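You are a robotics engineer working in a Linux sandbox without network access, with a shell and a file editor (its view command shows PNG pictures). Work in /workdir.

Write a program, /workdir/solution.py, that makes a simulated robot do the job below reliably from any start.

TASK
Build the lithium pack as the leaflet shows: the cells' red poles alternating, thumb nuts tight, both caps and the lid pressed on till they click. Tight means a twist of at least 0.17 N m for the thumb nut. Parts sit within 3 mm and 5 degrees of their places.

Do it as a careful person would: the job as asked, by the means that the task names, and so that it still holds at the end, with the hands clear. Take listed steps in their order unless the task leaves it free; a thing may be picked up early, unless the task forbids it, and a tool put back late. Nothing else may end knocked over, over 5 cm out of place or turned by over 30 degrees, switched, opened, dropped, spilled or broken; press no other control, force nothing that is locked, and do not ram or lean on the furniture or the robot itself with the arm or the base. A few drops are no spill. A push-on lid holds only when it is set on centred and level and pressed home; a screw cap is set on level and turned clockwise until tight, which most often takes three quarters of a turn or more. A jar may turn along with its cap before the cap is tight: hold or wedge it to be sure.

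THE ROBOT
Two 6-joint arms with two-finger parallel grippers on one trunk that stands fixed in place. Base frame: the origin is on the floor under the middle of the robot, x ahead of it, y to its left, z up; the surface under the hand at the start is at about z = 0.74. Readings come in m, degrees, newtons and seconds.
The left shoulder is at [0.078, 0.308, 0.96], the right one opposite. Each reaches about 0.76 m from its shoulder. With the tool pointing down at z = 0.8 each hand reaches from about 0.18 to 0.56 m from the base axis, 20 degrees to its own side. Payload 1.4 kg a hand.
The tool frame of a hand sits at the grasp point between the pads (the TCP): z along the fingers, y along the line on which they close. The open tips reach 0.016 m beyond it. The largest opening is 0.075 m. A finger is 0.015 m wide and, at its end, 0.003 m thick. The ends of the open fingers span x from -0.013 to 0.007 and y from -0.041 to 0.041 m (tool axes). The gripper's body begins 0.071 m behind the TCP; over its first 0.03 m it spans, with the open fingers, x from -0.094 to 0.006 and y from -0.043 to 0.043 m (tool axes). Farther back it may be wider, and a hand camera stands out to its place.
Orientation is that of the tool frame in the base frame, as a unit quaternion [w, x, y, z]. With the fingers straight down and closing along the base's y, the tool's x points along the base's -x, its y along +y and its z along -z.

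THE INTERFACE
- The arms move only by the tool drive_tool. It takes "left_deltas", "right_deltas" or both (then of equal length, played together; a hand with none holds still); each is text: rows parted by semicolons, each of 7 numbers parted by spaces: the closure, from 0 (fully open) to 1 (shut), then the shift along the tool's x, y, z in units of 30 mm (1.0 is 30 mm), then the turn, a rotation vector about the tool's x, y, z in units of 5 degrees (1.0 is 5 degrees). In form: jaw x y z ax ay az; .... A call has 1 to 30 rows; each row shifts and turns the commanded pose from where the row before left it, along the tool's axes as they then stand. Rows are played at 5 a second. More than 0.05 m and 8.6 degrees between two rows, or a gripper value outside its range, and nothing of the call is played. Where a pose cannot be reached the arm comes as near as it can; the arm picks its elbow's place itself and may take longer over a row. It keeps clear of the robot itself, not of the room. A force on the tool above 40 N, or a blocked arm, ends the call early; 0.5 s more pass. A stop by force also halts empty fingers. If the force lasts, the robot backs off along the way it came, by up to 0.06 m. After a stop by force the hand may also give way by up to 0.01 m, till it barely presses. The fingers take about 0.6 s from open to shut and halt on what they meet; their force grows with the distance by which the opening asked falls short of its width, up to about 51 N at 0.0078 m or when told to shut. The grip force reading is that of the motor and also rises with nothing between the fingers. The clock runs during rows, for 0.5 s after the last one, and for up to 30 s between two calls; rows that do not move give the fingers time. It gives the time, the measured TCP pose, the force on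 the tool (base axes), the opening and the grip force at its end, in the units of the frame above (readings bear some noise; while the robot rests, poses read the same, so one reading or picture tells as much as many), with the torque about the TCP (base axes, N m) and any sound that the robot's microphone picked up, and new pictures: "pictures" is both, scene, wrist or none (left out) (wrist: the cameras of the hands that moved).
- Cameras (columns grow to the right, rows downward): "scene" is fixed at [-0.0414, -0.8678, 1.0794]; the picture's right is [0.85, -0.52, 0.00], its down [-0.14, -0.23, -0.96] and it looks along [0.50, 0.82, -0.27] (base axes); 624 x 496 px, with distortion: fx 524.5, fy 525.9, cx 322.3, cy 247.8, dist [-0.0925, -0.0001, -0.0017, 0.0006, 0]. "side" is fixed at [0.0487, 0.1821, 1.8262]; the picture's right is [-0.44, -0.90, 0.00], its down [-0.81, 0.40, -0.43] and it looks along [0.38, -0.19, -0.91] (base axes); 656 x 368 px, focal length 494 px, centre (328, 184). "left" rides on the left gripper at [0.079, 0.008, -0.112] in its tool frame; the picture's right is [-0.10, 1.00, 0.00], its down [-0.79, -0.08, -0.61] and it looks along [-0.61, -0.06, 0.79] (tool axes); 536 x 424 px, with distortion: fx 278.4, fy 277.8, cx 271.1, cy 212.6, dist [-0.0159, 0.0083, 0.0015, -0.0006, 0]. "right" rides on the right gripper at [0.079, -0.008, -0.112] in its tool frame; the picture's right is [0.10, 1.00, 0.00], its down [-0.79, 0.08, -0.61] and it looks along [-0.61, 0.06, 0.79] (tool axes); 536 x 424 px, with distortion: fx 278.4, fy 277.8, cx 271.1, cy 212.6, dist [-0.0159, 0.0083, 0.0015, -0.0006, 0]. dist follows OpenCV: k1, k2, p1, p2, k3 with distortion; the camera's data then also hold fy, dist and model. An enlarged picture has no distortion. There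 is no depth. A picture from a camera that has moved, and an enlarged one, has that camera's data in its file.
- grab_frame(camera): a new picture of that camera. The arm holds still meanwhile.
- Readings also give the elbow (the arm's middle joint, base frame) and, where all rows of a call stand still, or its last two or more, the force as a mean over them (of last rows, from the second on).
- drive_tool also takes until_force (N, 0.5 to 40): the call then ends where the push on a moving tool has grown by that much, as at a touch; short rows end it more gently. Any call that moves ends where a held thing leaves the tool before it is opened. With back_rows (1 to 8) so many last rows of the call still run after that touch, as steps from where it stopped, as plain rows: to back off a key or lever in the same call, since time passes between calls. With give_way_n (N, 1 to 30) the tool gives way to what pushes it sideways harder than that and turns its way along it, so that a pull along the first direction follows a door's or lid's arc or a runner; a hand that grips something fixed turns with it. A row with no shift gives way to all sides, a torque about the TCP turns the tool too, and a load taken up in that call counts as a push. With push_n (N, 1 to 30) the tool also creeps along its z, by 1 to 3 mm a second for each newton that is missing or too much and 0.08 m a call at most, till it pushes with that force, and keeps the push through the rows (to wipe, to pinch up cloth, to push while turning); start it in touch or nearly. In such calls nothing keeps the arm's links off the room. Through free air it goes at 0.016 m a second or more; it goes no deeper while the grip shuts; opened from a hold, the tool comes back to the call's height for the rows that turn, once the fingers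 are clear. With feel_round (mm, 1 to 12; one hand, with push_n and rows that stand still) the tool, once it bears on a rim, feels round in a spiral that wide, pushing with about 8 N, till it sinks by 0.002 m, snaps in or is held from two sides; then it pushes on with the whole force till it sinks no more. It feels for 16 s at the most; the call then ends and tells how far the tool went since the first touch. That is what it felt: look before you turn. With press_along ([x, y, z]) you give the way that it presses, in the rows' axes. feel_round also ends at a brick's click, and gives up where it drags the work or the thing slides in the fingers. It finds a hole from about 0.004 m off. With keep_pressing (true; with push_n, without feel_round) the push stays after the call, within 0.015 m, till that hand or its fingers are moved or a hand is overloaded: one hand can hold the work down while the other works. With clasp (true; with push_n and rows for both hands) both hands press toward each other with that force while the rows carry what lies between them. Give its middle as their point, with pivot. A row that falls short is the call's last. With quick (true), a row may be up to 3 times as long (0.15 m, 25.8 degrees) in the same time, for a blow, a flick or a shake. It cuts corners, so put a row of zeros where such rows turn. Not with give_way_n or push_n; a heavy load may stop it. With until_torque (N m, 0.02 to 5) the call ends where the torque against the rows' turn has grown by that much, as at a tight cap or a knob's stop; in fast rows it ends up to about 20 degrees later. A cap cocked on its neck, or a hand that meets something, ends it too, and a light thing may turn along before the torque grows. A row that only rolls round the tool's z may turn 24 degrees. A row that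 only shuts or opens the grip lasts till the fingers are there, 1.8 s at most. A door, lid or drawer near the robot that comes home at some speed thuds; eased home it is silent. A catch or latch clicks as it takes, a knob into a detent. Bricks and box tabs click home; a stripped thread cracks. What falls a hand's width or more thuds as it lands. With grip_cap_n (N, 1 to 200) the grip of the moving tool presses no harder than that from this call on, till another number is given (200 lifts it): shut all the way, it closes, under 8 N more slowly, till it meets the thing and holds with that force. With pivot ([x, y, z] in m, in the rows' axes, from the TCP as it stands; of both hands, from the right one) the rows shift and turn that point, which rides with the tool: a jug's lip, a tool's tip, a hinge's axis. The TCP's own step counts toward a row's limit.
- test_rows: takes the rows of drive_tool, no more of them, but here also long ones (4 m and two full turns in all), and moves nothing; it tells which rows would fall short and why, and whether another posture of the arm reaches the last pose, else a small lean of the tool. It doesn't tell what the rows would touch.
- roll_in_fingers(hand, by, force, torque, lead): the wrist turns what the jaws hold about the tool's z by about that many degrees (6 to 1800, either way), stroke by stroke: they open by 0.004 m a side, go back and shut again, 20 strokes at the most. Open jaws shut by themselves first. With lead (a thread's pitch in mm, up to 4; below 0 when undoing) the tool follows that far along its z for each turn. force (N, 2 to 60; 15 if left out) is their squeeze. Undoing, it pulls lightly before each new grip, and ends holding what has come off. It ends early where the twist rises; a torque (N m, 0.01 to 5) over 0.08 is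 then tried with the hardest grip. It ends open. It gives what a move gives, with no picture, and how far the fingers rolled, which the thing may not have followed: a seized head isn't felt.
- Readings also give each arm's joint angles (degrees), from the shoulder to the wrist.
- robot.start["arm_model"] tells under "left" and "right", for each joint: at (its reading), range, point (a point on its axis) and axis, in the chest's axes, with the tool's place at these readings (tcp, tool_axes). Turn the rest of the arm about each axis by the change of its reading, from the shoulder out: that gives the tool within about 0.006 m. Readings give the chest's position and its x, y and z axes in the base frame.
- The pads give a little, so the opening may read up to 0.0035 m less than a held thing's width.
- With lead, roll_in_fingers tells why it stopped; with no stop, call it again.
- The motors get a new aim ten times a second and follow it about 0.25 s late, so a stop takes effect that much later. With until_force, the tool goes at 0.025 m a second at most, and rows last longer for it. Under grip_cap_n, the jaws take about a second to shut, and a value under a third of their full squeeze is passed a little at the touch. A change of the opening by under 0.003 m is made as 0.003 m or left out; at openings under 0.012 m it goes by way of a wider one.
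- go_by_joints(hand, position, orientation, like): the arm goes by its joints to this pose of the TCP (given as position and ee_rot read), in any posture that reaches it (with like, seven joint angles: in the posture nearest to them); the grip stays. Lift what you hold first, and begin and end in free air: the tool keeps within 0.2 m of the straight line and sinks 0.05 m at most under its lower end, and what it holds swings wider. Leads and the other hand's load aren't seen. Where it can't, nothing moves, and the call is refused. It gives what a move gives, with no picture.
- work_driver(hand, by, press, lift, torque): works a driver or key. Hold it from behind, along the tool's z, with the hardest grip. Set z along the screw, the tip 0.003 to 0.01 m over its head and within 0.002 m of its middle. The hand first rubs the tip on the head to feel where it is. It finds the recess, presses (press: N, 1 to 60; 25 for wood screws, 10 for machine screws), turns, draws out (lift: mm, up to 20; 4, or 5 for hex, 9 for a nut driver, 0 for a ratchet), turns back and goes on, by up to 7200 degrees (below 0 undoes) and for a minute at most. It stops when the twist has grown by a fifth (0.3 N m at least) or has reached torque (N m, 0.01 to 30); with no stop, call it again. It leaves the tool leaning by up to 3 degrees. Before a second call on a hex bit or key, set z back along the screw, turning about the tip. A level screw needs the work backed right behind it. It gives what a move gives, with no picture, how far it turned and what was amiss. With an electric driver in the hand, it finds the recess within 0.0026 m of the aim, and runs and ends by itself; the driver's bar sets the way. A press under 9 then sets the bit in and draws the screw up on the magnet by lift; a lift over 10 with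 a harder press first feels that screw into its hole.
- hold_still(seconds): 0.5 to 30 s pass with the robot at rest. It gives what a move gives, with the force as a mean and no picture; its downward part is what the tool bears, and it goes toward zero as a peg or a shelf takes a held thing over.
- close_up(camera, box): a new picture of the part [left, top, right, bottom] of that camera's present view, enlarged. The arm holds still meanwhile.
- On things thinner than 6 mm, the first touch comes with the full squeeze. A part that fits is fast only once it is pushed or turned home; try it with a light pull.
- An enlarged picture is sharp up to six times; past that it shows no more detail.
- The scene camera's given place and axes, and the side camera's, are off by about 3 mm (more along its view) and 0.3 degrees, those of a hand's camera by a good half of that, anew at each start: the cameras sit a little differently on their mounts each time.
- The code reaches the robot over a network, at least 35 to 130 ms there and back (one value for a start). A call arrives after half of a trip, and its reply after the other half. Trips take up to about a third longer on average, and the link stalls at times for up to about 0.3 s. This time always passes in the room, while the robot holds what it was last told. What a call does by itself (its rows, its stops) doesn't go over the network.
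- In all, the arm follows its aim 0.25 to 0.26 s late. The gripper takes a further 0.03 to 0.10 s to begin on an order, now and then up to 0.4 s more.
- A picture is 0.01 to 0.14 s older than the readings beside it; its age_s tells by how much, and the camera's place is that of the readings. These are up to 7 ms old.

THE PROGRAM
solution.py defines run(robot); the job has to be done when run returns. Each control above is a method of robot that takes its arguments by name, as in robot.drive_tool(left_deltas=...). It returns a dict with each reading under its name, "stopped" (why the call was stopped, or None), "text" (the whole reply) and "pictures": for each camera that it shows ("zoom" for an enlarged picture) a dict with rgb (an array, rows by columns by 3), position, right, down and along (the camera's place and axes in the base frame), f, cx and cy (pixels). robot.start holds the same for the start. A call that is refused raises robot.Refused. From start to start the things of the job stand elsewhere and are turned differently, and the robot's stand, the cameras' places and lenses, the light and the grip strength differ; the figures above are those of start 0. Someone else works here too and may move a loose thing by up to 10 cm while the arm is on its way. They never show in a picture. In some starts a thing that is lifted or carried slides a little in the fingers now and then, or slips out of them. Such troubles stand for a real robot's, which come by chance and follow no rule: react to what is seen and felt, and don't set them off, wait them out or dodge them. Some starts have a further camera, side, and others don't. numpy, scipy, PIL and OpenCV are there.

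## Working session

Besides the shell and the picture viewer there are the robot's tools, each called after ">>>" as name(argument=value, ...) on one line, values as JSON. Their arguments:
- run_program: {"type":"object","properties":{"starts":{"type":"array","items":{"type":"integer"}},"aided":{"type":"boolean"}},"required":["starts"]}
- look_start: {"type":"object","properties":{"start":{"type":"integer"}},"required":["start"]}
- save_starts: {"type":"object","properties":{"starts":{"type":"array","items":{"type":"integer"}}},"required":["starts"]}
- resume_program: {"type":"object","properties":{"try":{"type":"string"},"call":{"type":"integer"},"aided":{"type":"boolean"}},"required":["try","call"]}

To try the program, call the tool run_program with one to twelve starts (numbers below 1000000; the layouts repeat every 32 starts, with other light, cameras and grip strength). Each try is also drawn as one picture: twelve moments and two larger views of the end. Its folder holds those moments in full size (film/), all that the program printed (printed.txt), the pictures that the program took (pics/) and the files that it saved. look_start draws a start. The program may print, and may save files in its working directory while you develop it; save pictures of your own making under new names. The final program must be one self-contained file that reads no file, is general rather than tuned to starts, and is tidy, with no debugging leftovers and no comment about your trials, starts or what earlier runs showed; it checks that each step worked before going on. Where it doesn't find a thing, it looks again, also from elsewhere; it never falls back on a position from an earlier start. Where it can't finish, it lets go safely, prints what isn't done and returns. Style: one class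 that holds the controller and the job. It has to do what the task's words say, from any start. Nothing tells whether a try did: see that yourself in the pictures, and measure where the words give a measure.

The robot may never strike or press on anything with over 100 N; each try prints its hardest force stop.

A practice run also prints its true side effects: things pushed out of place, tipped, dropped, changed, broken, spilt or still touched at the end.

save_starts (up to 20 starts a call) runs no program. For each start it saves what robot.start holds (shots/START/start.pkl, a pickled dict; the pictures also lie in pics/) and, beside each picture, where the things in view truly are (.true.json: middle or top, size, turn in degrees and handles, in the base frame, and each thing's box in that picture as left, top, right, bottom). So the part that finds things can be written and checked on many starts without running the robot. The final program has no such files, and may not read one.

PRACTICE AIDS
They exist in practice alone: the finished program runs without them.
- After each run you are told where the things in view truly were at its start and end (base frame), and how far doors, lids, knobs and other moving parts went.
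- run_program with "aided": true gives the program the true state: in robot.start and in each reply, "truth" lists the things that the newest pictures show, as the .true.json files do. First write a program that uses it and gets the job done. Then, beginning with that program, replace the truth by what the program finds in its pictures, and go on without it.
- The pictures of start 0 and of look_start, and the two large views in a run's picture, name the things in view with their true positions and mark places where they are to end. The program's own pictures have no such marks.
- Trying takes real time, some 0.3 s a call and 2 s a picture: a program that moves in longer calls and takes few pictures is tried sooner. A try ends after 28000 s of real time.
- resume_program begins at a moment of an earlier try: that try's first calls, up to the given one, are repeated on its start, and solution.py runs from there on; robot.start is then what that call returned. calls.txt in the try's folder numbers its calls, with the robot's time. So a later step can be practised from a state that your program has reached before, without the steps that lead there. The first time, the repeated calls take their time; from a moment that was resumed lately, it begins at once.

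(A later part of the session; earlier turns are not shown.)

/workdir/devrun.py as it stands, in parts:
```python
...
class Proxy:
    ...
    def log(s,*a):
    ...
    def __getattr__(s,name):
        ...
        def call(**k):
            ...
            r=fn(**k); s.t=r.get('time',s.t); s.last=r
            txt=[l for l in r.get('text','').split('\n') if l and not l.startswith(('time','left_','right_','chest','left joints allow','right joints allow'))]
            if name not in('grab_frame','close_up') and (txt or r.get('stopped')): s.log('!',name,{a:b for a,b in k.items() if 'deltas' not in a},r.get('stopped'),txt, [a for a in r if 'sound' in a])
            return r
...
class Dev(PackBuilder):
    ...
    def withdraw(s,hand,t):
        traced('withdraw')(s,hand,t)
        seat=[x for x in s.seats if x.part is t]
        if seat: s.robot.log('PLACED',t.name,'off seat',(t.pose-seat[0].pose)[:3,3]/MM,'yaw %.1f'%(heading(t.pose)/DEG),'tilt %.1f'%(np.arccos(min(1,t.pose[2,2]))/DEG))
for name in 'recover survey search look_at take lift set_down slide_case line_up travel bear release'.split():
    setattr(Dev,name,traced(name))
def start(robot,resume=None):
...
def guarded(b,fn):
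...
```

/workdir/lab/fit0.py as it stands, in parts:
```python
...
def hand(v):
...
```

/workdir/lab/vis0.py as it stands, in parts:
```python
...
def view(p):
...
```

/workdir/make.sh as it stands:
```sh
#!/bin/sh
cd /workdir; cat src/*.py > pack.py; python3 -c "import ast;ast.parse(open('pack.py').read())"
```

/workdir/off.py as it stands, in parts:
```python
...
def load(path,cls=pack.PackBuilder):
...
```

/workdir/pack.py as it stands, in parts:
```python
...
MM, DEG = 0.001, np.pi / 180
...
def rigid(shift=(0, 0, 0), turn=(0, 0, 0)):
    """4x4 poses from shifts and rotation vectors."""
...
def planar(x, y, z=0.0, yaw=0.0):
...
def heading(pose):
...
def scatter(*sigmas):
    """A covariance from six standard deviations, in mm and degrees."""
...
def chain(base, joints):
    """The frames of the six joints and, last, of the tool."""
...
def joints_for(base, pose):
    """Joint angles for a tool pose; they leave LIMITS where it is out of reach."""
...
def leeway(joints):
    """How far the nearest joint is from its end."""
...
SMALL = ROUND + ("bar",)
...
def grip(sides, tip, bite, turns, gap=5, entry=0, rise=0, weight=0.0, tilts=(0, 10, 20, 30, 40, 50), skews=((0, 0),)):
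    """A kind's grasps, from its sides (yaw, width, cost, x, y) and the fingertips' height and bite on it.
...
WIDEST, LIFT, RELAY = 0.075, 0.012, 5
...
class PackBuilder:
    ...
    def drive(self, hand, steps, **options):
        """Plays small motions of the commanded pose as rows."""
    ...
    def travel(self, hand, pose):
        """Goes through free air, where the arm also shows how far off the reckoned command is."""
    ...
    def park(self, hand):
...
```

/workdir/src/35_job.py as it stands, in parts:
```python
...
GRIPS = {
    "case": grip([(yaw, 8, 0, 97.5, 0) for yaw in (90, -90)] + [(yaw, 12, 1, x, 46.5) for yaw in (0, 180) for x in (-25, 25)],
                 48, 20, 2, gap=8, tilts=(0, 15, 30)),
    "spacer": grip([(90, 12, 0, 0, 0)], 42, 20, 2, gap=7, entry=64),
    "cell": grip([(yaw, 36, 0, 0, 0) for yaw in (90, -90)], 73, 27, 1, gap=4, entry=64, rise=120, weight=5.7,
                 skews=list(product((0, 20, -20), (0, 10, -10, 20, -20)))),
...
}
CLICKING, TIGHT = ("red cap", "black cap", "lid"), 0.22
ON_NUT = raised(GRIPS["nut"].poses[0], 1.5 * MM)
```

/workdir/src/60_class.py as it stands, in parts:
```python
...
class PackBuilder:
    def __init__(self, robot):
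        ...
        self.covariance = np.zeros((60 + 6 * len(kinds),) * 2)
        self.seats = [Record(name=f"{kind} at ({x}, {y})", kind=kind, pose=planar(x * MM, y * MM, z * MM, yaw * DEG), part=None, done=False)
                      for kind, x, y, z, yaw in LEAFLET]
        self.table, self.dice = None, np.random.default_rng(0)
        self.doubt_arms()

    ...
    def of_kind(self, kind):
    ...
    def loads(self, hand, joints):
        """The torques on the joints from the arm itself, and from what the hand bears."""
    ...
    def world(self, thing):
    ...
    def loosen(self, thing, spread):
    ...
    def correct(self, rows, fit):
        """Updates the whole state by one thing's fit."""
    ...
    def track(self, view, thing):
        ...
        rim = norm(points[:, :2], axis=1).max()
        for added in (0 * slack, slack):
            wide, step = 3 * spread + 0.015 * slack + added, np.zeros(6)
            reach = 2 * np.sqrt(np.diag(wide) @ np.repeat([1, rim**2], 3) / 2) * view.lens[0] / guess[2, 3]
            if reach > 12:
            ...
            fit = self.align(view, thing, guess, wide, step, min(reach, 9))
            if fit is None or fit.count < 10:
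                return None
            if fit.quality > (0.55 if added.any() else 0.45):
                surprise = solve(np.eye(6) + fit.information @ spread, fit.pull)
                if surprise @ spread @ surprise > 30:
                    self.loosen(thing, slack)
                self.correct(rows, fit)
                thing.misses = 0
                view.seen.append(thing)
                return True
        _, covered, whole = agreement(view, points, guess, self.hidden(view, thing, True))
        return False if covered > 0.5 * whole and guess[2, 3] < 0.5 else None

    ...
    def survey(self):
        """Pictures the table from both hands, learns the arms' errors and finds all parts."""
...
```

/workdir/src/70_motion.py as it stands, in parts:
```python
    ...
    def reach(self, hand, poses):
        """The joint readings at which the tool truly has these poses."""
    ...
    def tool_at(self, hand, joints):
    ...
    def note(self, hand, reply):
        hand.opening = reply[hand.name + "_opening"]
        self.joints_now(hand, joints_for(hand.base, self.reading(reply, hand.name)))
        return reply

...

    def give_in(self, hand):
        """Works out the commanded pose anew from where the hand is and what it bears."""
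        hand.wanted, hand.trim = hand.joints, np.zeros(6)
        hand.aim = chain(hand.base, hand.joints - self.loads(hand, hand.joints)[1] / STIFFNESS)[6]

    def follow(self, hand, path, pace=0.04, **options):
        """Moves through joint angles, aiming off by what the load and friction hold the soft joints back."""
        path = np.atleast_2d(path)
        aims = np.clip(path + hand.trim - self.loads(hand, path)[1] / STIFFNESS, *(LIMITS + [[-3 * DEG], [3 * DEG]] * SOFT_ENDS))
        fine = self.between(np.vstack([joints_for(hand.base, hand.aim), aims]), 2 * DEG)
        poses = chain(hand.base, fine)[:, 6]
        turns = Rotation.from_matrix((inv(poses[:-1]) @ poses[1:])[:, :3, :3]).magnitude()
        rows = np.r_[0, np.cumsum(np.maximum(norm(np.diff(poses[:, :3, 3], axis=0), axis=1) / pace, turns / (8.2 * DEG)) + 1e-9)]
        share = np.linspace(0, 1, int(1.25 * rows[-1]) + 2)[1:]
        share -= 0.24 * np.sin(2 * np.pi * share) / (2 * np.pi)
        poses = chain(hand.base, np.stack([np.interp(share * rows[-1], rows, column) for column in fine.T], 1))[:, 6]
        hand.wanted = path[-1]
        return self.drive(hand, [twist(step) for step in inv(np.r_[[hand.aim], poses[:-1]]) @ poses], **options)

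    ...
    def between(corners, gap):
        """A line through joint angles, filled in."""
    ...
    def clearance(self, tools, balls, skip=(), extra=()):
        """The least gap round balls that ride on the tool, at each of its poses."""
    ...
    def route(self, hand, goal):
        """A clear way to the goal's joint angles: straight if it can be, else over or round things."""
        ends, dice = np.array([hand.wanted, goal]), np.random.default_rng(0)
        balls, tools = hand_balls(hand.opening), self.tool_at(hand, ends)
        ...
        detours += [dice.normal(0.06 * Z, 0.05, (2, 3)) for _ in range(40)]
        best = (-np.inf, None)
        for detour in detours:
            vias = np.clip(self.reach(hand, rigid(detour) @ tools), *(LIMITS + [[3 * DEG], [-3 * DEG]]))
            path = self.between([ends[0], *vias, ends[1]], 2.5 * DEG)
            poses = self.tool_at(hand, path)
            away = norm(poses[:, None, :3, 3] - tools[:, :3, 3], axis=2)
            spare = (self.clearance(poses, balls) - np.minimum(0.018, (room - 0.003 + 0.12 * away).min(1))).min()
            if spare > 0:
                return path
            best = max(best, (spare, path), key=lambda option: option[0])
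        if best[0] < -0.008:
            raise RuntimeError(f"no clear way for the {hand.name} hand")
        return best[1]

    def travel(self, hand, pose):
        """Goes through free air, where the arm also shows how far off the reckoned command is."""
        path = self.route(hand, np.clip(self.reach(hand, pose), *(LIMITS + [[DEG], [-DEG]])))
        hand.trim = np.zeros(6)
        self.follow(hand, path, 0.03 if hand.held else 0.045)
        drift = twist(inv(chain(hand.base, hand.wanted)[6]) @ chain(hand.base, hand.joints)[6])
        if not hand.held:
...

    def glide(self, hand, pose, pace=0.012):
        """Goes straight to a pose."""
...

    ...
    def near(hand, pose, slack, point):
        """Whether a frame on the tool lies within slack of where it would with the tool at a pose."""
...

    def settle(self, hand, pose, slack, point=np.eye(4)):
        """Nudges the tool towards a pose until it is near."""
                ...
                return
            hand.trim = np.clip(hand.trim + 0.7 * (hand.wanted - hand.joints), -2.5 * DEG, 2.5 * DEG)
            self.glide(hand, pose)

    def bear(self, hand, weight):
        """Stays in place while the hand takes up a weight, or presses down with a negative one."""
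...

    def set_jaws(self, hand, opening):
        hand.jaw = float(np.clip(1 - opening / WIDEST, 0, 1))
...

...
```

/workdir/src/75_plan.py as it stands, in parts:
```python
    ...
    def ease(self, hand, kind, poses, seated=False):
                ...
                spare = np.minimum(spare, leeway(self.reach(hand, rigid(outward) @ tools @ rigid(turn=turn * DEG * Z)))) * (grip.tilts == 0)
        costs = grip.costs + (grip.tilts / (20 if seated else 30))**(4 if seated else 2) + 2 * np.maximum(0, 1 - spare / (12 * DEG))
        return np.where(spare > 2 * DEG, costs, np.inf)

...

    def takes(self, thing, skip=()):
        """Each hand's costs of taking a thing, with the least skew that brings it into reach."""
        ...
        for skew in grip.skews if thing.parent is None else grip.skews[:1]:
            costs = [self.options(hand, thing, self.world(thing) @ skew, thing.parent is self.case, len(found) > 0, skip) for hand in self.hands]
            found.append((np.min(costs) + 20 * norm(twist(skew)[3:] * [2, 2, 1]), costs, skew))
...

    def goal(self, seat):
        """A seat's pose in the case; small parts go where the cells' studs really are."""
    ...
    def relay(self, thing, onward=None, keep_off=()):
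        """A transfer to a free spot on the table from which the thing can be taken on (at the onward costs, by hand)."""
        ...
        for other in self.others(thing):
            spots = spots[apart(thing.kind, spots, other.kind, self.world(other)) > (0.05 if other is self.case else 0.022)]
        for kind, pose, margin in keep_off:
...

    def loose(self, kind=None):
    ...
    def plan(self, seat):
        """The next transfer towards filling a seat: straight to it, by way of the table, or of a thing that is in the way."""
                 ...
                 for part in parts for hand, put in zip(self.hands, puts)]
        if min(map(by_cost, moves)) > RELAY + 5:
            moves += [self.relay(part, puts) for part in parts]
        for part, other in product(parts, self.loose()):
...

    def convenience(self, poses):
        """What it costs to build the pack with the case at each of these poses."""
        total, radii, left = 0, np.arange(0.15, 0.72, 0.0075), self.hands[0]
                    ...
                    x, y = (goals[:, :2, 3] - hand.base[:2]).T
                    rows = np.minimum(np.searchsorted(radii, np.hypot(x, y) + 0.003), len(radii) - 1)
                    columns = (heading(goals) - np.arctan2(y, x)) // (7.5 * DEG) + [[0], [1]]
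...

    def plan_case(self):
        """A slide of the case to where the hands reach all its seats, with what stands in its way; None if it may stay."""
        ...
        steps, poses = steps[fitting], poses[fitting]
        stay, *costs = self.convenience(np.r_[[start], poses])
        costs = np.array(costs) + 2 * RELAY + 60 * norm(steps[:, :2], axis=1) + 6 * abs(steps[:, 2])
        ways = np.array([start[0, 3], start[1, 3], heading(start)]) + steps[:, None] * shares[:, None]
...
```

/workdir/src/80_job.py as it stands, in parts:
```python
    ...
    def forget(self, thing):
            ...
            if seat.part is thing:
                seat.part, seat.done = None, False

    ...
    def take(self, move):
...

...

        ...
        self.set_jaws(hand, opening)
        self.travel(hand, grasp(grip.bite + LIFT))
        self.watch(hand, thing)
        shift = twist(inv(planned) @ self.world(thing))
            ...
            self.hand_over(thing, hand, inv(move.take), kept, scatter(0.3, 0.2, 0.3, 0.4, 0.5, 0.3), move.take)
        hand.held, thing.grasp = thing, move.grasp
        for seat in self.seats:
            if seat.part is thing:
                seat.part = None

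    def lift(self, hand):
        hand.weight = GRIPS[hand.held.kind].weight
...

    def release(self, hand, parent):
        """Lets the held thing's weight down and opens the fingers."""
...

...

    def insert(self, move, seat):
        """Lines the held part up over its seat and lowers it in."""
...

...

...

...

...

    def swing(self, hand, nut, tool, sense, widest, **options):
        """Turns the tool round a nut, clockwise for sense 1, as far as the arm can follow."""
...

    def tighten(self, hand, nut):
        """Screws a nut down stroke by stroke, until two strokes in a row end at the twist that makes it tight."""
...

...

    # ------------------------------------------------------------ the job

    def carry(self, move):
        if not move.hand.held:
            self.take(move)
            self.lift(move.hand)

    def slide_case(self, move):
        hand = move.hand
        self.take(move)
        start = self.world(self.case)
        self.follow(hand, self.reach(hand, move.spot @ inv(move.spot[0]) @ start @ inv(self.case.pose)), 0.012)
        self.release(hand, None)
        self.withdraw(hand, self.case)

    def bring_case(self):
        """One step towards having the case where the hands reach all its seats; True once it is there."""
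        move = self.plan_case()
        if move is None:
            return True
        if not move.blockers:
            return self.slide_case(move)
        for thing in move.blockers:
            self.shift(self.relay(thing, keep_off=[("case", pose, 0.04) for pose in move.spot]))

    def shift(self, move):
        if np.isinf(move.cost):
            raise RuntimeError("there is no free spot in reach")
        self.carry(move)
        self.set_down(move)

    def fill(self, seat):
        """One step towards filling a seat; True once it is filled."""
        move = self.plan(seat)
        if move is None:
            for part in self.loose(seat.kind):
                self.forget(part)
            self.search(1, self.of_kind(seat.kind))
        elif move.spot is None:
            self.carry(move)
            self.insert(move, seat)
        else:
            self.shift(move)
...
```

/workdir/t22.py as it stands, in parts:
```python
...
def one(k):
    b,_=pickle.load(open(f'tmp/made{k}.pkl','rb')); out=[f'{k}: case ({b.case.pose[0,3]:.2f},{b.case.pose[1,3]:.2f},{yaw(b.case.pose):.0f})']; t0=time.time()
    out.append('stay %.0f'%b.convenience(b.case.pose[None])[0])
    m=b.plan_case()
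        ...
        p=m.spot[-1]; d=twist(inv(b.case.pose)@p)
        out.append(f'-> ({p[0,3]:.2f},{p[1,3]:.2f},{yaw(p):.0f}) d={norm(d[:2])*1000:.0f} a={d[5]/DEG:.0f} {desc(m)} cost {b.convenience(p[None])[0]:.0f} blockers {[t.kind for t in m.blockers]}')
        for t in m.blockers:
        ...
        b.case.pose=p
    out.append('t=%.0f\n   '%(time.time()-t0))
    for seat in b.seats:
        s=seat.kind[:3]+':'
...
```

View /workdir/tmp/m.png

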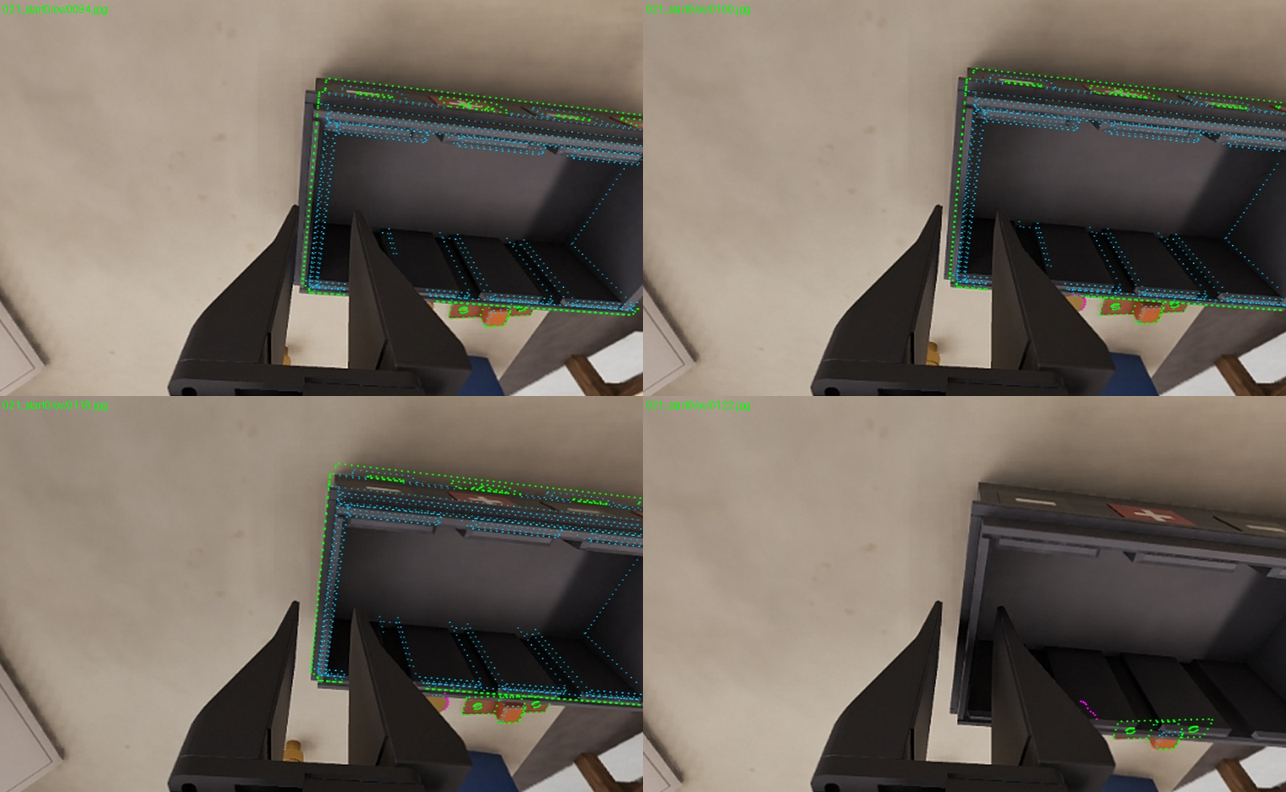

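```bash
cd /workdir && python3 - <<'EOF'
def sub(p,a,b):
    s=open(p).read(); assert s.count(a)==1,(p,s.count(a),a); open(p,'w').write(s.replace(a,b))
p='src/60_class.py'
sub(p,"""        for added in (0 * slack, slack):
            wide, step = 3 * spread + 0.015 * slack + added, np.zeros(6)
""","""        best = Record(merit=0.36)
        for added, doubt in ((0 * slack, 0), (slack, 0.12), (9 * slack, 0.2))[:2 + (thing.parent in self.hands)]:
            wide, step = 3 * spread + 0.015 * slack + added, np.zeros(6)
""")
sub(p,"""            if fit is None or fit.count < 10:
                return None
            if fit.quality > (0.55 if added.any() else 0.45):
                surprise = solve(np.eye(6) + fit.information @ spread, fit.pull)
                if surprise @ spread @ surprise > 30:
                    self.loosen(thing, slack)
                self.correct(rows, fit)
                thing.misses = 0
                view.seen.append(thing)
                return True
""","""            if fit and fit.count >= 10:
                best = max(best, Record(merit=min(fit.weakest, fit.quality - 0.09) - doubt, fit=fit, added=added), key=attrgetter("merit"))
            elif not doubt:
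                return None
            if best.merit > 0.5:
                break
        if hasattr(best, "fit"):
            surprise = solve(np.eye(6) + best.fit.information @ spread, best.fit.pull)
            if surprise @ spread @ surprise > 30:
                self.loosen(thing, np.maximum(slack, best.added))
            self.correct(rows, best.fit)
            thing.misses = 0
            view.seen.append(thing)
            return True
""")
sub(p,"part=None, done=False)\n","part=None,\n                             fast=False, done=False)\n") if False else None
sub(p,"""        self.seats = [Record(name=f"{kind} at ({x}, {y})", kind=kind, pose=planar(x * MM, y * MM, z * MM, yaw * DEG), part=None, done=False)
                      for kind, x, y, z, yaw in LEAFLET]
        self.table, self.dice = None, np.random.default_rng(0)""",
"""        self.seats = [Record(name=f"{kind} at ({x}, {y})", kind=kind, pose=planar(x * MM, y * MM, z * MM, yaw * DEG),
                             part=None, fast=False, done=False) for kind, x, y, z, yaw in LEAFLET]
        self.table, self.clicked, self.dice = None, False, np.random.default_rng(0)""")

p='src/70_motion.py'
sub(p,"""        hand.opening = reply[hand.name + "_opening"]
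""","""        hand.opening = reply[hand.name + "_opening"]
        self.clicked |= any(sound in str(reply.get("heard")) for sound in ("snap", "click"))
""")
sub(p,"""    def give_in(self, hand):
        \"\"\"Works out the commanded pose anew from where the hand is and what it bears.\"\"\"
        hand.wanted, hand.trim = hand.joints, np.zeros(6)
        hand.aim = chain(hand.base, hand.joints - self.loads(hand, hand.joints)[1] / STIFFNESS)[6]

    def follow(self, hand, path, pace=0.04, **options):
        \"\"\"Moves through joint angles, aiming off by what the load and friction hold the soft joints back.\"\"\"
        path = np.atleast_2d(path)
        aims = np.clip(path + hand.trim - self.loads(hand, path)[1] / STIFFNESS, *(LIMITS + [[-3 * DEG], [3 * DEG]] * SOFT_ENDS))
        fine = self.between(np.vstack([joints_for(hand.base, hand.aim), aims]), 2 * DEG)
        poses = chain(hand.base, fine)[:, 6]
        turns = Rotation.from_matrix((inv(poses[:-1]) @ poses[1:])[:, :3, :3]).magnitude()
        rows = np.r_[0, np.cumsum(np.maximum(norm(np.diff(poses[:, :3, 3], axis=0), axis=1) / pace, turns / (8.2 * DEG)) + 1e-9)]
        share = np.linspace(0, 1, int(1.25 * rows[-1]) + 2)[1:]
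        share -= 0.24 * np.sin(2 * np.pi * share) / (2 * np.pi)
        poses = chain(hand.base, np.stack([np.interp(share * rows[-1], rows, column) for column in fine.T], 1))[:, 6]
""","""    def follow(self, hand, path, pace=0.04, **options):
        \"\"\"Moves through joint angles at so many metres a row, aiming off by what load and friction hold the soft joints back.\"\"\"
        path = np.atleast_2d(path)
        aims = np.clip(path + hand.trim - self.loads(hand, path)[1] / STIFFNESS, *(LIMITS + [[-3 * DEG], [3 * DEG]] * SOFT_ENDS))
        pace = np.broadcast_to(pace, len(path))
        fine = self.between(np.c_[np.vstack([joints_for(hand.base, hand.aim), aims]), np.r_[pace[0], pace]], 2 * DEG)
        poses = chain(hand.base, fine)[:, 6]
        turns = Rotation.from_matrix((inv(poses[:-1]) @ poses[1:])[:, :3, :3]).magnitude()
        rows = np.r_[0, np.cumsum(np.maximum(norm(np.diff(poses[:, :3, 3], axis=0), axis=1) / fine[1:, 6], turns / (8.2 * DEG)) + 1e-9)]
        share = np.linspace(0, 1, int(1.25 * rows[-1]) + 2)[1:]
        share -= 0.24 * np.sin(2 * np.pi * share) / (2 * np.pi)
        poses = chain(hand.base, np.stack([np.interp(share * rows[-1], rows, column) for column in fine.T], 1))[:, 6]
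""")
sub(p,"""        \"\"\"A clear way to the goal's joint angles: straight if it can be, else over or round things.\"\"\"
""","""        \"\"\"A clear way to the goal's joint angles, straight or over or round things, with the room along it.\"\"\"
""")
sub(p,"""        best = (-np.inf, None)
        for detour in detours:
            vias = np.clip(self.reach(hand, rigid(detour) @ tools), *(LIMITS + [[3 * DEG], [-3 * DEG]]))
            path = self.between([ends[0], *vias, ends[1]], 2.5 * DEG)
            poses = self.tool_at(hand, path)
            away = norm(poses[:, None, :3, 3] - tools[:, :3, 3], axis=2)
            spare = (self.clearance(poses, balls) - np.minimum(0.018, (room - 0.003 + 0.12 * away).min(1))).min()
            if spare > 0:
                return path
            best = max(best, (spare, path), key=lambda option: option[0])
        if best[0] < -0.008:
            raise RuntimeError(f"no clear way for the {hand.name} hand")
        return best[1]
""","""        ways = []
        for detour in detours:
            vias = np.clip(self.reach(hand, rigid(detour) @ tools), *(LIMITS + [[3 * DEG], [-3 * DEG]]))
            path = self.between([ends[0], *vias, ends[1]], 1.5 * DEG)
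            poses = self.tool_at(hand, path)
            away, gaps = norm(poses[:, None, :3, 3] - tools[:, :3, 3], axis=2), self.clearance(poses, balls)
            aside = norm(poses[:, None, :2, 3] - tools[:, :2, 3], axis=2)
            if (gaps > min(0.008, room.min() - 0.006)).all():
                ways.append(Record(path=path, gaps=gaps, cost=(np.minimum(0.028, (room - 0.003 + 0.1 * away + 0.3 * aside).min(1)) - gaps).max()))
                if ways[-1].cost < 0:
                    break
        if not ways:
            raise RuntimeError(f"no clear way for the {hand.name} hand")
        return min(ways, key=by_cost)
""")
sub(p,"""        \"\"\"Goes through free air, where the arm also shows how far off the reckoned command is.\"\"\"
        path = self.route(hand, np.clip(self.reach(hand, pose), *(LIMITS + [[DEG], [-DEG]])))
        hand.trim = np.zeros(6)
        self.follow(hand, path, 0.03 if hand.held else 0.045)
""","""        \"\"\"Goes through free air, slowly where things are near.  There the arm also shows how far off the reckoned command is.\"\"\"
        way = self.route(hand, np.clip(self.reach(hand, pose), *(LIMITS + [[DEG], [-DEG]])))
        hand.trim = np.zeros(6)
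        self.follow(hand, way.path, np.clip(0.6 * way.gaps, 0.014, 0.03 if hand.held else 0.045))
""")
sub(p,"""    def glide(self, hand, pose, pace=0.012):""","""    def above(self, hand, pose, height):
        \"\"\"A pose raised by a height, or as far as the arm reaches.\"\"\"
        poses = rigid(np.linspace(0, height, 12)[:, None] * Z) @ pose
        return poses[np.r_[leeway(self.reach(hand, poses[1:])) > 2 * DEG, False].argmin()]

    def glide(self, hand, pose, pace=0.012):""")
sub(p,"""    def settle(self, hand, pose, slack, point=np.eye(4)):""","""    def settle(self, hand, pose, slack, point=np.eye(4), strain=2.5 * DEG):""")
sub(p,"-2.5 * DEG, 2.5 * DEG)","-strain, strain)")
sub(p,"""    def set_jaws(self, hand, opening):""","""    def relax(self, hand):
        \"\"\"Takes the strain out of the arm where it is.\"\"\"
        hand.wanted, hand.trim = hand.joints, np.zeros(6)
        self.bear(hand, 0.0)

    def set_jaws(self, hand, opening):""")

p='src/75_plan.py'
sub(p,"""        costs = grip.costs + (grip.tilts / (20 if seated else 30))**(4 if seated else 2) + 2 * np.maximum(0, 1 - spare / (12 * DEG))
""","""        stretch = np.maximum(0, -joints[1][..., 2] / (15 * DEG) - 2.4)
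        costs = grip.costs + (grip.tilts / (20 if seated else 30))**(4 if seated else 2) + 2 * np.maximum(0, 1 - spare / (12 * DEG)) + stretch**2
""")
sub(p,"""    def takes(self, thing, skip=()):""","""    def takes(self, thing, skip=(), extra=()):""")
sub(p,"thing.parent is self.case, len(found) > 0, skip) for hand","thing.parent is self.case, len(found) > 0, skip, extra) for hand")
sub(p,"""> (0.05 if other is self.case else 0.022)]""","""> (0.065 if other is self.case else 0.022)]""")
sub(p,"""    def convenience(self, poses):
        \"\"\"What it costs to build the pack with the case at each of these poses.\"\"\"""",
"""    def convenience(self, poses, margin):
        \"\"\"What it costs to build the pack with the case at each of these poses, or by a margin farther off.\"\"\"""")
sub(p,"np.hypot(x, y) + 0.003)","np.hypot(x, y) + margin)")
sub(p,"""        stay, *costs = self.convenience(np.r_[[start], poses])
""","""        stay, *costs = self.convenience(np.r_[[start], poses], np.r_[0.002, np.full(len(poses), 0.010)])
""")
EOF
grep -n "heard" runs/019_start4/log.txt | head -3; python3 - <<'EOF'
import pickle,glob
d=pickle.load(open(sorted(glob.glob('/workdir/shots/0/start.pkl'))[0],'rb')); print([k for k in d])
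EOF
```

```text
25: 542  604.0        ! drive_tool {} stopped in row 9 (left hand): the held thing left the tool; the commanded pose is now the measured one ['heard: thud', 'stopped in row 9 (left hand): the held thing left the tool; the commanded pose is now the measured one'] []
227: 711  876.4          ! drive_tool {} None ['heard: snap'] []
228: 711  876.4        10 [0.9, 3.0, 11.5] [0.12, -0.07, -0.01] [-76.  -25.9 110.6] ['stopped', 'text', 'time', 'left_position', 'left_ee_rot', 'left_force', 'left_moment', 'left_opening', 'left_gripper_force', 'left_joint angles', 'left_elbow', 'right_position', 'right_ee_rot', 'right_force', 'right_moment', 'right_opening', 'right_gripper_force', 'right_joint angles', 'right_elbow', "right joints allow a turn about the tool's z of", 'chest position', 'chest axes', 'heard', 'pictures']
['stopped', 'text', 'time', 'left_position', 'left_ee_rot', 'left_force', 'left_moment', 'left_opening', 'left_gripper_force', 'left_joint angles', 'left_elbow', 'right_position', 'right_ee_rot', 'right_force', 'right_moment', 'right_opening', 'right_gripper_force', 'right_joint angles', 'right_elbow', 'chest position', 'chest axes', 'pictures', 'arm_model']
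```

```bash
cd /workdir && python3 - <<'EOF'
def sub(p,a,b):
    s=open(p).read(); assert s.count(a)==1,(p,s.count(a),a); open(p,'w').write(s.replace(a,b))
def between(p,a,b,new):
    s=open(p).read(); i=s.index(a); j=s.index(b,i) if b else len(s); open(p,'w').write(s[:i]+new+s[j:])
p='src/80_job.py'
sub(p,"seat.part, seat.done = None, False","seat.part, seat.fast, seat.done = None, False, False")
sub(p,"        self.travel(hand, grasp(grip.bite + LIFT))\n","        self.travel(hand, self.above(hand, grasp(grip.bite + LIFT), 0.012))\n")
sub(p,"""        hand.held, thing.grasp = thing, move.grasp
        for seat in self.seats:
            if seat.part is thing:
                seat.part = None
""","""        hand.held, thing.grasp = thing, move.grasp
""")
between(p,"    def lift(self, hand):","    def release(",'''    def lift(self, hand, height):
        """Takes up the held thing's weight, goes straight up and sees that it comes along."""
        hand.weight = GRIPS[hand.held.kind].weight
        self.glide(hand, self.above(hand, self.tool_at(hand, hand.wanted), height))
        self.watch(hand, hand.held)

''')
between(p,"    def insert(self, move, seat):","    def swing(",'''    def offset(self, seat, part):
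        """How far a part is off a seat: sideways, upwards and by its tilt."""
        pose = inv(self.case.pose @ self.goal(seat)) @ self.world(part)
        return norm(pose[:2, 3]), pose[2, 3], np.arccos(min(pose[2, 2], 1))

    def insert(self, move, seat):
        """Lines the held part up over its seat and lowers it in; where it lands on the rim, it tries round about."""
        hand, part, grip = move.hand, move.thing, GRIPS[seat.kind]
        turn, aside = move.put @ inv(grip.poses[move.grasp]), np.zeros(3)

        def tool(height):
            return self.case.pose @ rigid(aside + height * Z) @ self.goal(seat) @ turn @ self.turn_of(part) @ inv(part.pose)

        self.travel(hand, self.above(hand, tool(grip.rise), 0.01))
        self.watch(hand, self.case)
        for aside in ROUND_ABOUT:
            self.line_up(hand, part, lambda: tool(grip.entry + HOVER), 0.6 * MM, part.pose)
            self.glide(hand, tool(max(grip.entry - 0.015, -0.004)), 0.005)
            if self.offset(seat, part)[1] < grip.entry - 0.003:
                seat.part, self.clicked = part, False
                return self.glide(hand, tool(-0.003))
            self.watch(hand, part)
        self.lift(hand, grip.rise - grip.entry)
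        raise RuntimeError(f"the {part.kind} does not go in")

    def fasten(self, hand, seat):
        """Makes the part in a seat fast, lets go and checks how it sits."""
        part = seat.part
        if seat.kind == "nut":
            self.tighten(hand, seat)
        else:
            self.press_home(hand, seat)
            self.release(hand, self.case)
        self.withdraw(hand, part)
        self.inspect(seat)

    def inspect(self, seat):
        """A seat is done if its part is fast and in place; a part that is beside it or on its rim counts as loose again."""
        aside, up, tilt = self.offset(seat, seat.part)
        seat.done = seat.fast and aside < 4 * MM and up < 3 * MM and tilt < 5 * DEG
        if aside > 6 * MM or up > GRIPS[seat.kind].entry - 2 * MM:
            seat.part, seat.fast = None, False

    def press_home(self, hand, seat):
        """Presses a part down: a loose fit lightly, a push fit ever harder until it clicks."""
        if seat.kind not in CLICKING:
            self.bear(hand, -3.0)
            seat.fast = True
        for force in (8, 14, 20, 24, 28):
            if not seat.fast:
                try:
                    self.bear(hand, -force)
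                finally:
                    seat.fast = self.clicked

''')
between(p,"    def tighten(self, hand, nut):","    # ------------------------------------------------------------ the job",'''    def tighten(self, hand, seat):
        """Screws a nut down stroke by stroke, until two strokes in a row end at the twist that makes it tight."""
        nut, stops = seat.part, 0

        def grasp():
            return planar(*self.world(nut)[:3, 3], heading(self.tool_at(hand, hand.wanted) @ inv(ON_NUT))) @ ON_NUT

        for _ in range(16):
            stopped = self.swing(hand, nut, self.tool_at(hand, hand.wanted), 1, 250, until_torque=TIGHT)["stopped"]
            stops = stops + 1 if "torque" in str(stopped) else 0
            if hand.held:
                self.release(hand, self.case)
            else:
                self.set_jaws(hand, GRIPS["nut"].widths[0] + 2 * GRIPS["nut"].gap)
            self.loosen(nut, scatter(0, 0, 0.7, 0, 0, 0))
            if stops == 2:
                seat.fast = True
                return
            self.swing(hand, nut, grasp(), -1, 60 if stops else 250)
            self.line_up(hand, nut, grasp, 1.5 * MM)
            self.set_jaws(hand, 0)

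''')
between(p,"    def carry(self, move):",None,'''    def carry(self, move):
        if not move.hand.held:
            grip, in_case = GRIPS[move.thing.kind], move.thing.parent is self.case
            self.take(move)
            self.lift(move.hand, max(grip.bite + LIFT, in_case * grip.rise))

    def shift(self, move):
        if np.isinf(move.cost):
            raise RuntimeError("there is no free spot in reach")
        self.carry(move)
        self.set_down(move)

    def slide_case(self, move):
        hand = move.hand
        self.take(move)
        tools = move.spot @ inv(move.spot[0]) @ hand.pose
        self.follow(hand, self.reach(hand, tools), 0.012)
        self.settle(hand, tools[-1], 4 * MM, self.case.pose, 6 * DEG)
        self.relax(hand)
        self.release(hand, None)
        self.loosen(self.case, scatter(3, 3, 0, 0, 0, 2))
        self.withdraw(hand, self.case)

    def bring_case(self):
        """One step towards having the case where the hands reach all its seats; True once it is there."""
        move = self.plan_case()
        if move is None:
            return True
        if not move.blockers:
            return self.slide_case(move)
        for thing in move.blockers:
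            self.shift(self.relay(thing, keep_off=[("case", pose, 0.04) for pose in move.spot]))

    def make_room(self):
        """One step towards clearing away the small parts that the cells would hem in; True once there are none."""
        pack = [Record(kind="pack", parent=None, pose=self.case.pose)]
        for part in self.loose():
            if part.kind in SMALL and np.min(self.takes(part, self.loose(), pack)[0]) > np.min(self.takes(part, self.loose())[0]) + RELAY:
                move = self.relay(part)
                if np.isfinite(move.cost):
                    return self.shift(move)
        return True

    def fill(self, seat):
        """One step towards filling a seat; True once it is filled."""
        if seat.part:
            self.inspect(seat)
        move = None if seat.done else self.plan(seat)
        if seat.done:
            return True
        if move is None:
            for part in self.loose(seat.kind):
                self.forget(part)
            self.search(1, self.of_kind(seat.kind))
        elif seat.part:
            self.take(move)
            self.fasten(move.hand, seat)
        elif move.spot is None:
            self.carry(move)
            self.insert(move, seat)
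            self.fasten(move.hand, seat)
        else:
            self.shift(move)
        return seat.done

    def empty(self, hand):
        """Lets go of what a hand holds: where it stands if it stands, else on a free spot of the table."""
        thing = hand.held
        self.drive(hand, np.zeros((2, 6)))
        if hand.opening < GRIPS[thing.kind].widths[thing.grasp] - 0.005:
            hand.held, hand.weight = None, 0.0
            self.forget(thing)
        elif thing is self.case or any(seat.part is thing for seat in self.seats):
            self.relax(hand)
            self.release(hand, None if thing is self.case else self.case)
            self.withdraw(hand, thing)
        else:
            self.shift(self.relay(thing))

    def recover(self):
        """Frees the hands after a mishap, and looks for what is lost."""
        for hand in self.hands:
            if hand.held:
                self.empty(hand)
            elif hand.jaw == 1:
                self.set_jaws(hand, hand.opening + 0.01)
        self.search(1, [thing for thing in self.things if not thing.known and thing.pose[0, 3] > 0.1])

    def persist(self, step, *arguments):
        """Repeats a step until it reports success, with a recovery after each mishap."""
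        trouble = None
        for _ in range(10):
            try:
                if trouble:
                    self.recover()
                trouble = None
                if step(*arguments):
                    return
            except RuntimeError as error:
                trouble = error
        raise RuntimeError(trouble or "a part is missing or out of reach")

    def clear_hands(self):
        for hand in self.hands:
            if hand.held:
                self.empty(hand)
            self.park(hand)
        return True

    def build(self):
        try:
            self.survey()
            self.search(1, self.things)
            if not self.case.known:
                raise RuntimeError("the case is not to be found")
            self.persist(self.bring_case)
            self.persist(self.make_room)
            for seat in self.seats:
                self.persist(self.fill, seat)
        except (RuntimeError, self.robot.Refused) as error:
            print(f"Stopped, as {error}. Not done:", ", ".join(seat.name for seat in self.seats if not seat.done))
        try:
            self.persist(self.clear_hands)
        except (RuntimeError, self.robot.Refused) as error:
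            print(f"The hands are not clear, as {error}.")
''')
sub('src/35_job.py','CLICKING, TIGHT = ("red cap", "black cap", "lid"), 0.22\n','''CLICKING, TIGHT, HOVER = ("red cap", "black cap", "lid"), 0.22, 0.006
ROUND_ABOUT = [radius * MM * np.array([np.cos(2.4 * k), np.sin(2.4 * k), 0]) for k, radius in enumerate((0, 0, 0, 1, 1, 1, 1.5, 1.5, 2, 2))]
''')
p='src/75_plan.py'
sub(p,"""        if min(map(by_cost, moves)) > RELAY + 5:
""","""        if seat.part:
            return min((move for move in moves if np.isfinite(move.cost)), key=by_cost, default=None)
        if min(map(by_cost, moves)) > RELAY + 5:
""")
sub('devrun.py',"for name in 'recover survey search look_at take lift set_down slide_case line_up travel bear release'.split():","""    def swing(s,hand,nut,tool,sense,*a,**k):
        j=hand.joints[5]; r=super().swing(hand,nut,tool,sense,*a,**k)
        s.robot.log('swing %.0f'%((hand.joints[5]-j)/DEG),'Mz',r[hand.name+'_moment'][2],'nut',(inv(s.case.pose)@s.world(nut))[:3,3]/MM); return r
    def inspect(s,seat):
        o=s.offset(seat,seat.part); super().inspect(seat); s.robot.log('INSPECT',seat.name,np.array(o)/[MM,MM,DEG],seat.fast,seat.done)
    def offset(s,seat,part):
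        o=super().offset(seat,part)
        if part.parent in s.hands: s.robot.log('LANDED',seat.kind,(inv(s.case.pose)@s.world(part)-s.goal(seat))[:3,3]/MM,'tilt %.1f'%(o[2]/DEG),'in' if o[1]<GRIPS[seat.kind].entry-0.003 else 'RIM')
        return o
for name in 'recover survey search look_at take lift set_down slide_case line_up travel bear release make_room empty'.split():""")
sub('devrun.py',"""        seat=[x for x in s.seats if x.part is t]
        if seat: s.robot.log('PLACED',t.name,'off seat',(t.pose-seat[0].pose)[:3,3]/MM,'yaw %.1f'%(heading(t.pose)/DEG),'tilt %.1f'%(np.arccos(min(1,t.pose[2,2]))/DEG))
""","")
sub('devrun.py',"txt=[l for l in r.get('text','').split('\\n') if l and not l.startswith(('time','left_','right_','chest','left joints allow','right joints allow'))]","txt=[l for l in r.get('text','').split('\\n') if l and not l.startswith(('time','left_','right_','chest','left joints allow','right joints allow','stop'))]")
sub('devrun.py',",r.get('stopped'),txt, [a for a in r if 'sound' in a])",",str(r.get('stopped')).split(';')[0],txt)")
sub('t22.py',"    out.append('stay %.0f'%b.convenience(b.case.pose[None])[0])","    for s in b.seats: s.fast=False\n    out.append('stay %.0f'%b.convenience(b.case.pose[None],0.002)[0])")
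sub('t22.py',"b.convenience(p[None])[0]","b.convenience(p[None],0.002)[0]")
sub('t22.py',"    out.append('t=%.0f\\n   '%(time.time()-t0))","""    def shift(m): m.thing.parent=None; m.thing.pose=m.spot@m.put@inv(m.take); out.append('room:'+m.thing.kind)
    b.shift=shift
    for n in range(8):
        if b.make_room(): break
    out.append('t=%.0f\\n   '%(time.time()-t0))""")
EOF
./make.sh; python3 -c "import pack"; time python3 t22.py
```

```text
0: case (0.52,-0.09,-17) stay 807 -> (0.33,-0.06,-92) d=197 a=-75 r0 cost 14 blockers ['bar', 'nut'] t=8
    spa:l0 spa:l10 spa:l20 cel:l0>l10 cel:l0>r20 cel:l10 cel:l40[ 0. 20.]>r0 bar:r0 bar:r0 bar:r0 nut:l0 nut:rnan nut:r0 nut:r0 nut:l0>r0 nut:lidr0>r40>r0 red:r0 bla:r0 lid:r10 t=14
1: case (0.28,0.13,180) stay 13 t=4
    spa:l0 spa:l0 spa:l0 cel:l0 cel:l0 cel:l0 cel:l10>l0 bar:r10 bar:l0 bar:r10 nut:l0 nut:r0 nut:r0>l0 nut:r20>l0 nut:r0 nut:r0 red:l0 bla:r0 lid:r30 t=11
2: case (0.46,0.05,-89) stay 428 -> (0.38,0.05,-104) d=75 a=-15 l0 cost 5 blockers [] t=6
    spa:l10 spa:l10 spa:l10 cel:l10 cel:l10 cel:l10 cel:l0>l10 bar:r0 bar:r0 bar:r0 nut:l0 nut:l0 nut:r0>l0 nut:r0 nut:r0 nut:l30>r0 red:r20 bla:r0 lid:r50>r20 t=11
3: case (0.52,0.02,-100) stay 713 -> (0.34,0.00,-100) d=181 a=0 r15 cost 4 blockers ['bar'] t=7
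    spa:l10 spa:l10 spa:l10 cel:l10 cel:l20 cel:l10 cel:l20>l20 bar:r10 bar:r0 bar:r10 nut:l0 nut:r20>l0 nut:r0 nut:r0 nut:r30>r0 nut:l50>r0 red:r0 bla:r0 lid:r30 t=14
4: case (0.34,0.12,70) stay 11 t=4
    spa:l10 spa:l10 spa:l10 cel:l10 cel:l10 cel:l10 cel:l10 bar:r0 bar:r20 bar:l10 nut:l0 nut:l0 nut:l0 nut:l0 nut:l0 nut:r0>l0 red:r0 bla:r30 lid:r30 t=6
5: case (0.55,-0.07,81) stay 809 -> (0.37,-0.05,88) d=181 a=7 r15 cost 14 blockers ['cell', 'bar', 'nut'] t=7
    spa:l40>r10 spa:l40>l10 spa:celll0>l40>l10 cel:r20 cel:l20 cel:l20 cel:l20>l10 bar:r0 bar:r0 bar:r0 nut:r0 nut:r0 nut:r0 nut:r0 nut:r0 nut:r30>r0 red:r0 bla:r0 lid:r60[ 0. 20.]>r10 t=12
6: case (0.39,0.16,178) stay 11 t=4
    spa:l10 spa:l20 spa:l20 cel:l0 cel:l0 cel:l0 cel:l20>l0 bar:l10 bar:r30 bar:l50>l0 nut:l0 nut:l0 nut:l0 nut:r20>l0 nut:r0>l0 nut:r0>l0 red:r30>l0 bla:r20 lid:l30 t=13
7: case (0.51,-0.05,-8) stay 934 -> (0.33,-0.05,82) d=180 a=90 l15 cost 10 blockers ['nut', 'nut'] t=7
    spa:l10 spa:l10 spa:l10 cel:r0 cel:l10 cel:l20 cel:l10 bar:r0 bar:r0 bar:r20 nut:r0 nut:r0 nut:r0 nut:r0 nut:l0 nut:r0 red:r0 bla:r0 lid:r10 t=8
8: case (0.55,-0.01,-94) stay 769 -> (0.37,-0.03,-94) d=181 a=0 l15 cost 17 blockers ['cell', 'bar', 'nut', 'black cap'] t=8
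    spa:l20 spa:l30 spa:celll0>l40>l10 cel:l10 cel:l10 cel:l0>l10 cel:l50[10. 20.]>r0 bar:r10 bar:r0 bar:r0 nut:l0 nut:r0 nut:r0 nut:r0 nut:r0 nut:r50>r0 red:r0 bla:r0 lid:r50[ 0. 35.]>r20 t=12
9: case (0.40,0.12,-81) stay 122 -> (0.29,0.03,-81) d=138 a=-0 l0 cost 4 blockers ['cell'] t=6
    spa:l0 spa:l10 spa:l10 cel:l30 cel:l0 cel:l0 cel:l20 bar:r10 bar:r0 bar:r30 nut:l0 nut:r0 nut:r0 nut:r0 nut:l20>l0 nut:FAIL[] red:l0 bla:r0 lid:r10 t=8
10: case (0.38,-0.03,-94) stay 115 -> (0.34,-0.03,-94) d=45 a=-0 l0 cost 8 blockers ['nut'] t=6
    spa:l0 spa:l0 spa:l10 cel:l10 cel:l20 cel:l10 cel:l0>r10 bar:r0 bar:r10 bar:r50>r0 nut:l0 nut:r0 nut:r0 nut:r0 nut:r0 nut:r0 red:r0 bla:r0 lid:r10 t=8
11: case (0.40,-0.12,-116) stay 13 t=4
    spa:l20 spa:l20 spa:l30 cel:l20 cel:l30 cel:r10 cel:l0>r0 bar:r0 bar:r0 bar:r0 nut:r0 nut:r0 nut:r0 nut:r0 nut:r0 nut:r0 red:r0 bla:r0 lid:r20 t=6
12: case (0.46,0.06,131) stay 460 -> (0.34,0.07,108) d=121 a=-23 l0 cost 18 blockers ['cell'] t=7
    spa:l0 spa:l0 spa:l0 cel:l10 cel:l0 cel:l10 cel:l0[-10.   0.]>l0 bar:r10 bar:r20 bar:r20 nut:r0 nut:l0 nut:r0>l0 nut:r0>l0 nut:r0>l0 nut:r0>l0 red:l0 bla:l20 lid:r40>r30 t=17
13: case (0.53,-0.10,173) stay 735 -> (0.38,-0.04,173) d=162 a=-0 r0 cost 8 blockers ['nut', 'nut'] t=7
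    spa:l20 spa:l20 spa:l20 cel:r20 cel:l10 cel:l20 cel:l10 bar:r0 bar:r0 bar:r0 nut:r0 nut:r0 nut:r0 nut:r0 nut:r0 nut:r0 red:r0 bla:r0 lid:r50>r10 t=9
14: case (0.47,0.03,115) stay 443 -> (0.32,0.03,115) d=150 a=0 l0 cost 6 blockers ['cell'] t=6
    spa:l0 spa:l0 spa:l0 cel:l0 cel:l0 cel:l0 cel:l0 bar:r0 bar:r10 bar:r20 nut:r0 nut:r0 nut:r0 nut:r0 nut:r0 nut:r0 red:r0 bla:r0 lid:r40[  0. -20.]>r20 t=7
15: case (0.51,0.02,61) stay 690 -> (0.37,-0.08,83) d=171 a=23 r0 cost 22 blockers ['bar', 'nut', 'nut'] t=8
    spa:l30 spa:l20 spa:l40>l10 cel:r30>r0 cel:l20 cel:l0>r20 cel:l10>l20 bar:r0 bar:r0 bar:r30 nut:r0 nut:r0 nut:r0 nut:r0 nut:r0 nut:r30>r0 red:r0 bla:r0 lid:r50>r10 t=13/workdir/t22.py:5: RuntimeWarning: invalid value encountered in arccos
  t=np.degrees(np.arccos(-m.take[2,2]))

real	1m31.270s
user	2m43.315s
sys	0m3.535s
```

```bash
cd /workdir && cat > solution.py <<'EOF'
import sys; sys.path.insert(0,'/workdir')
import devrun
def run(robot):
    b=devrun.start(robot); devrun.guarded(b,b.build)
EOF
cp solution.py dev_solution.py
```

```text
(no output)
```

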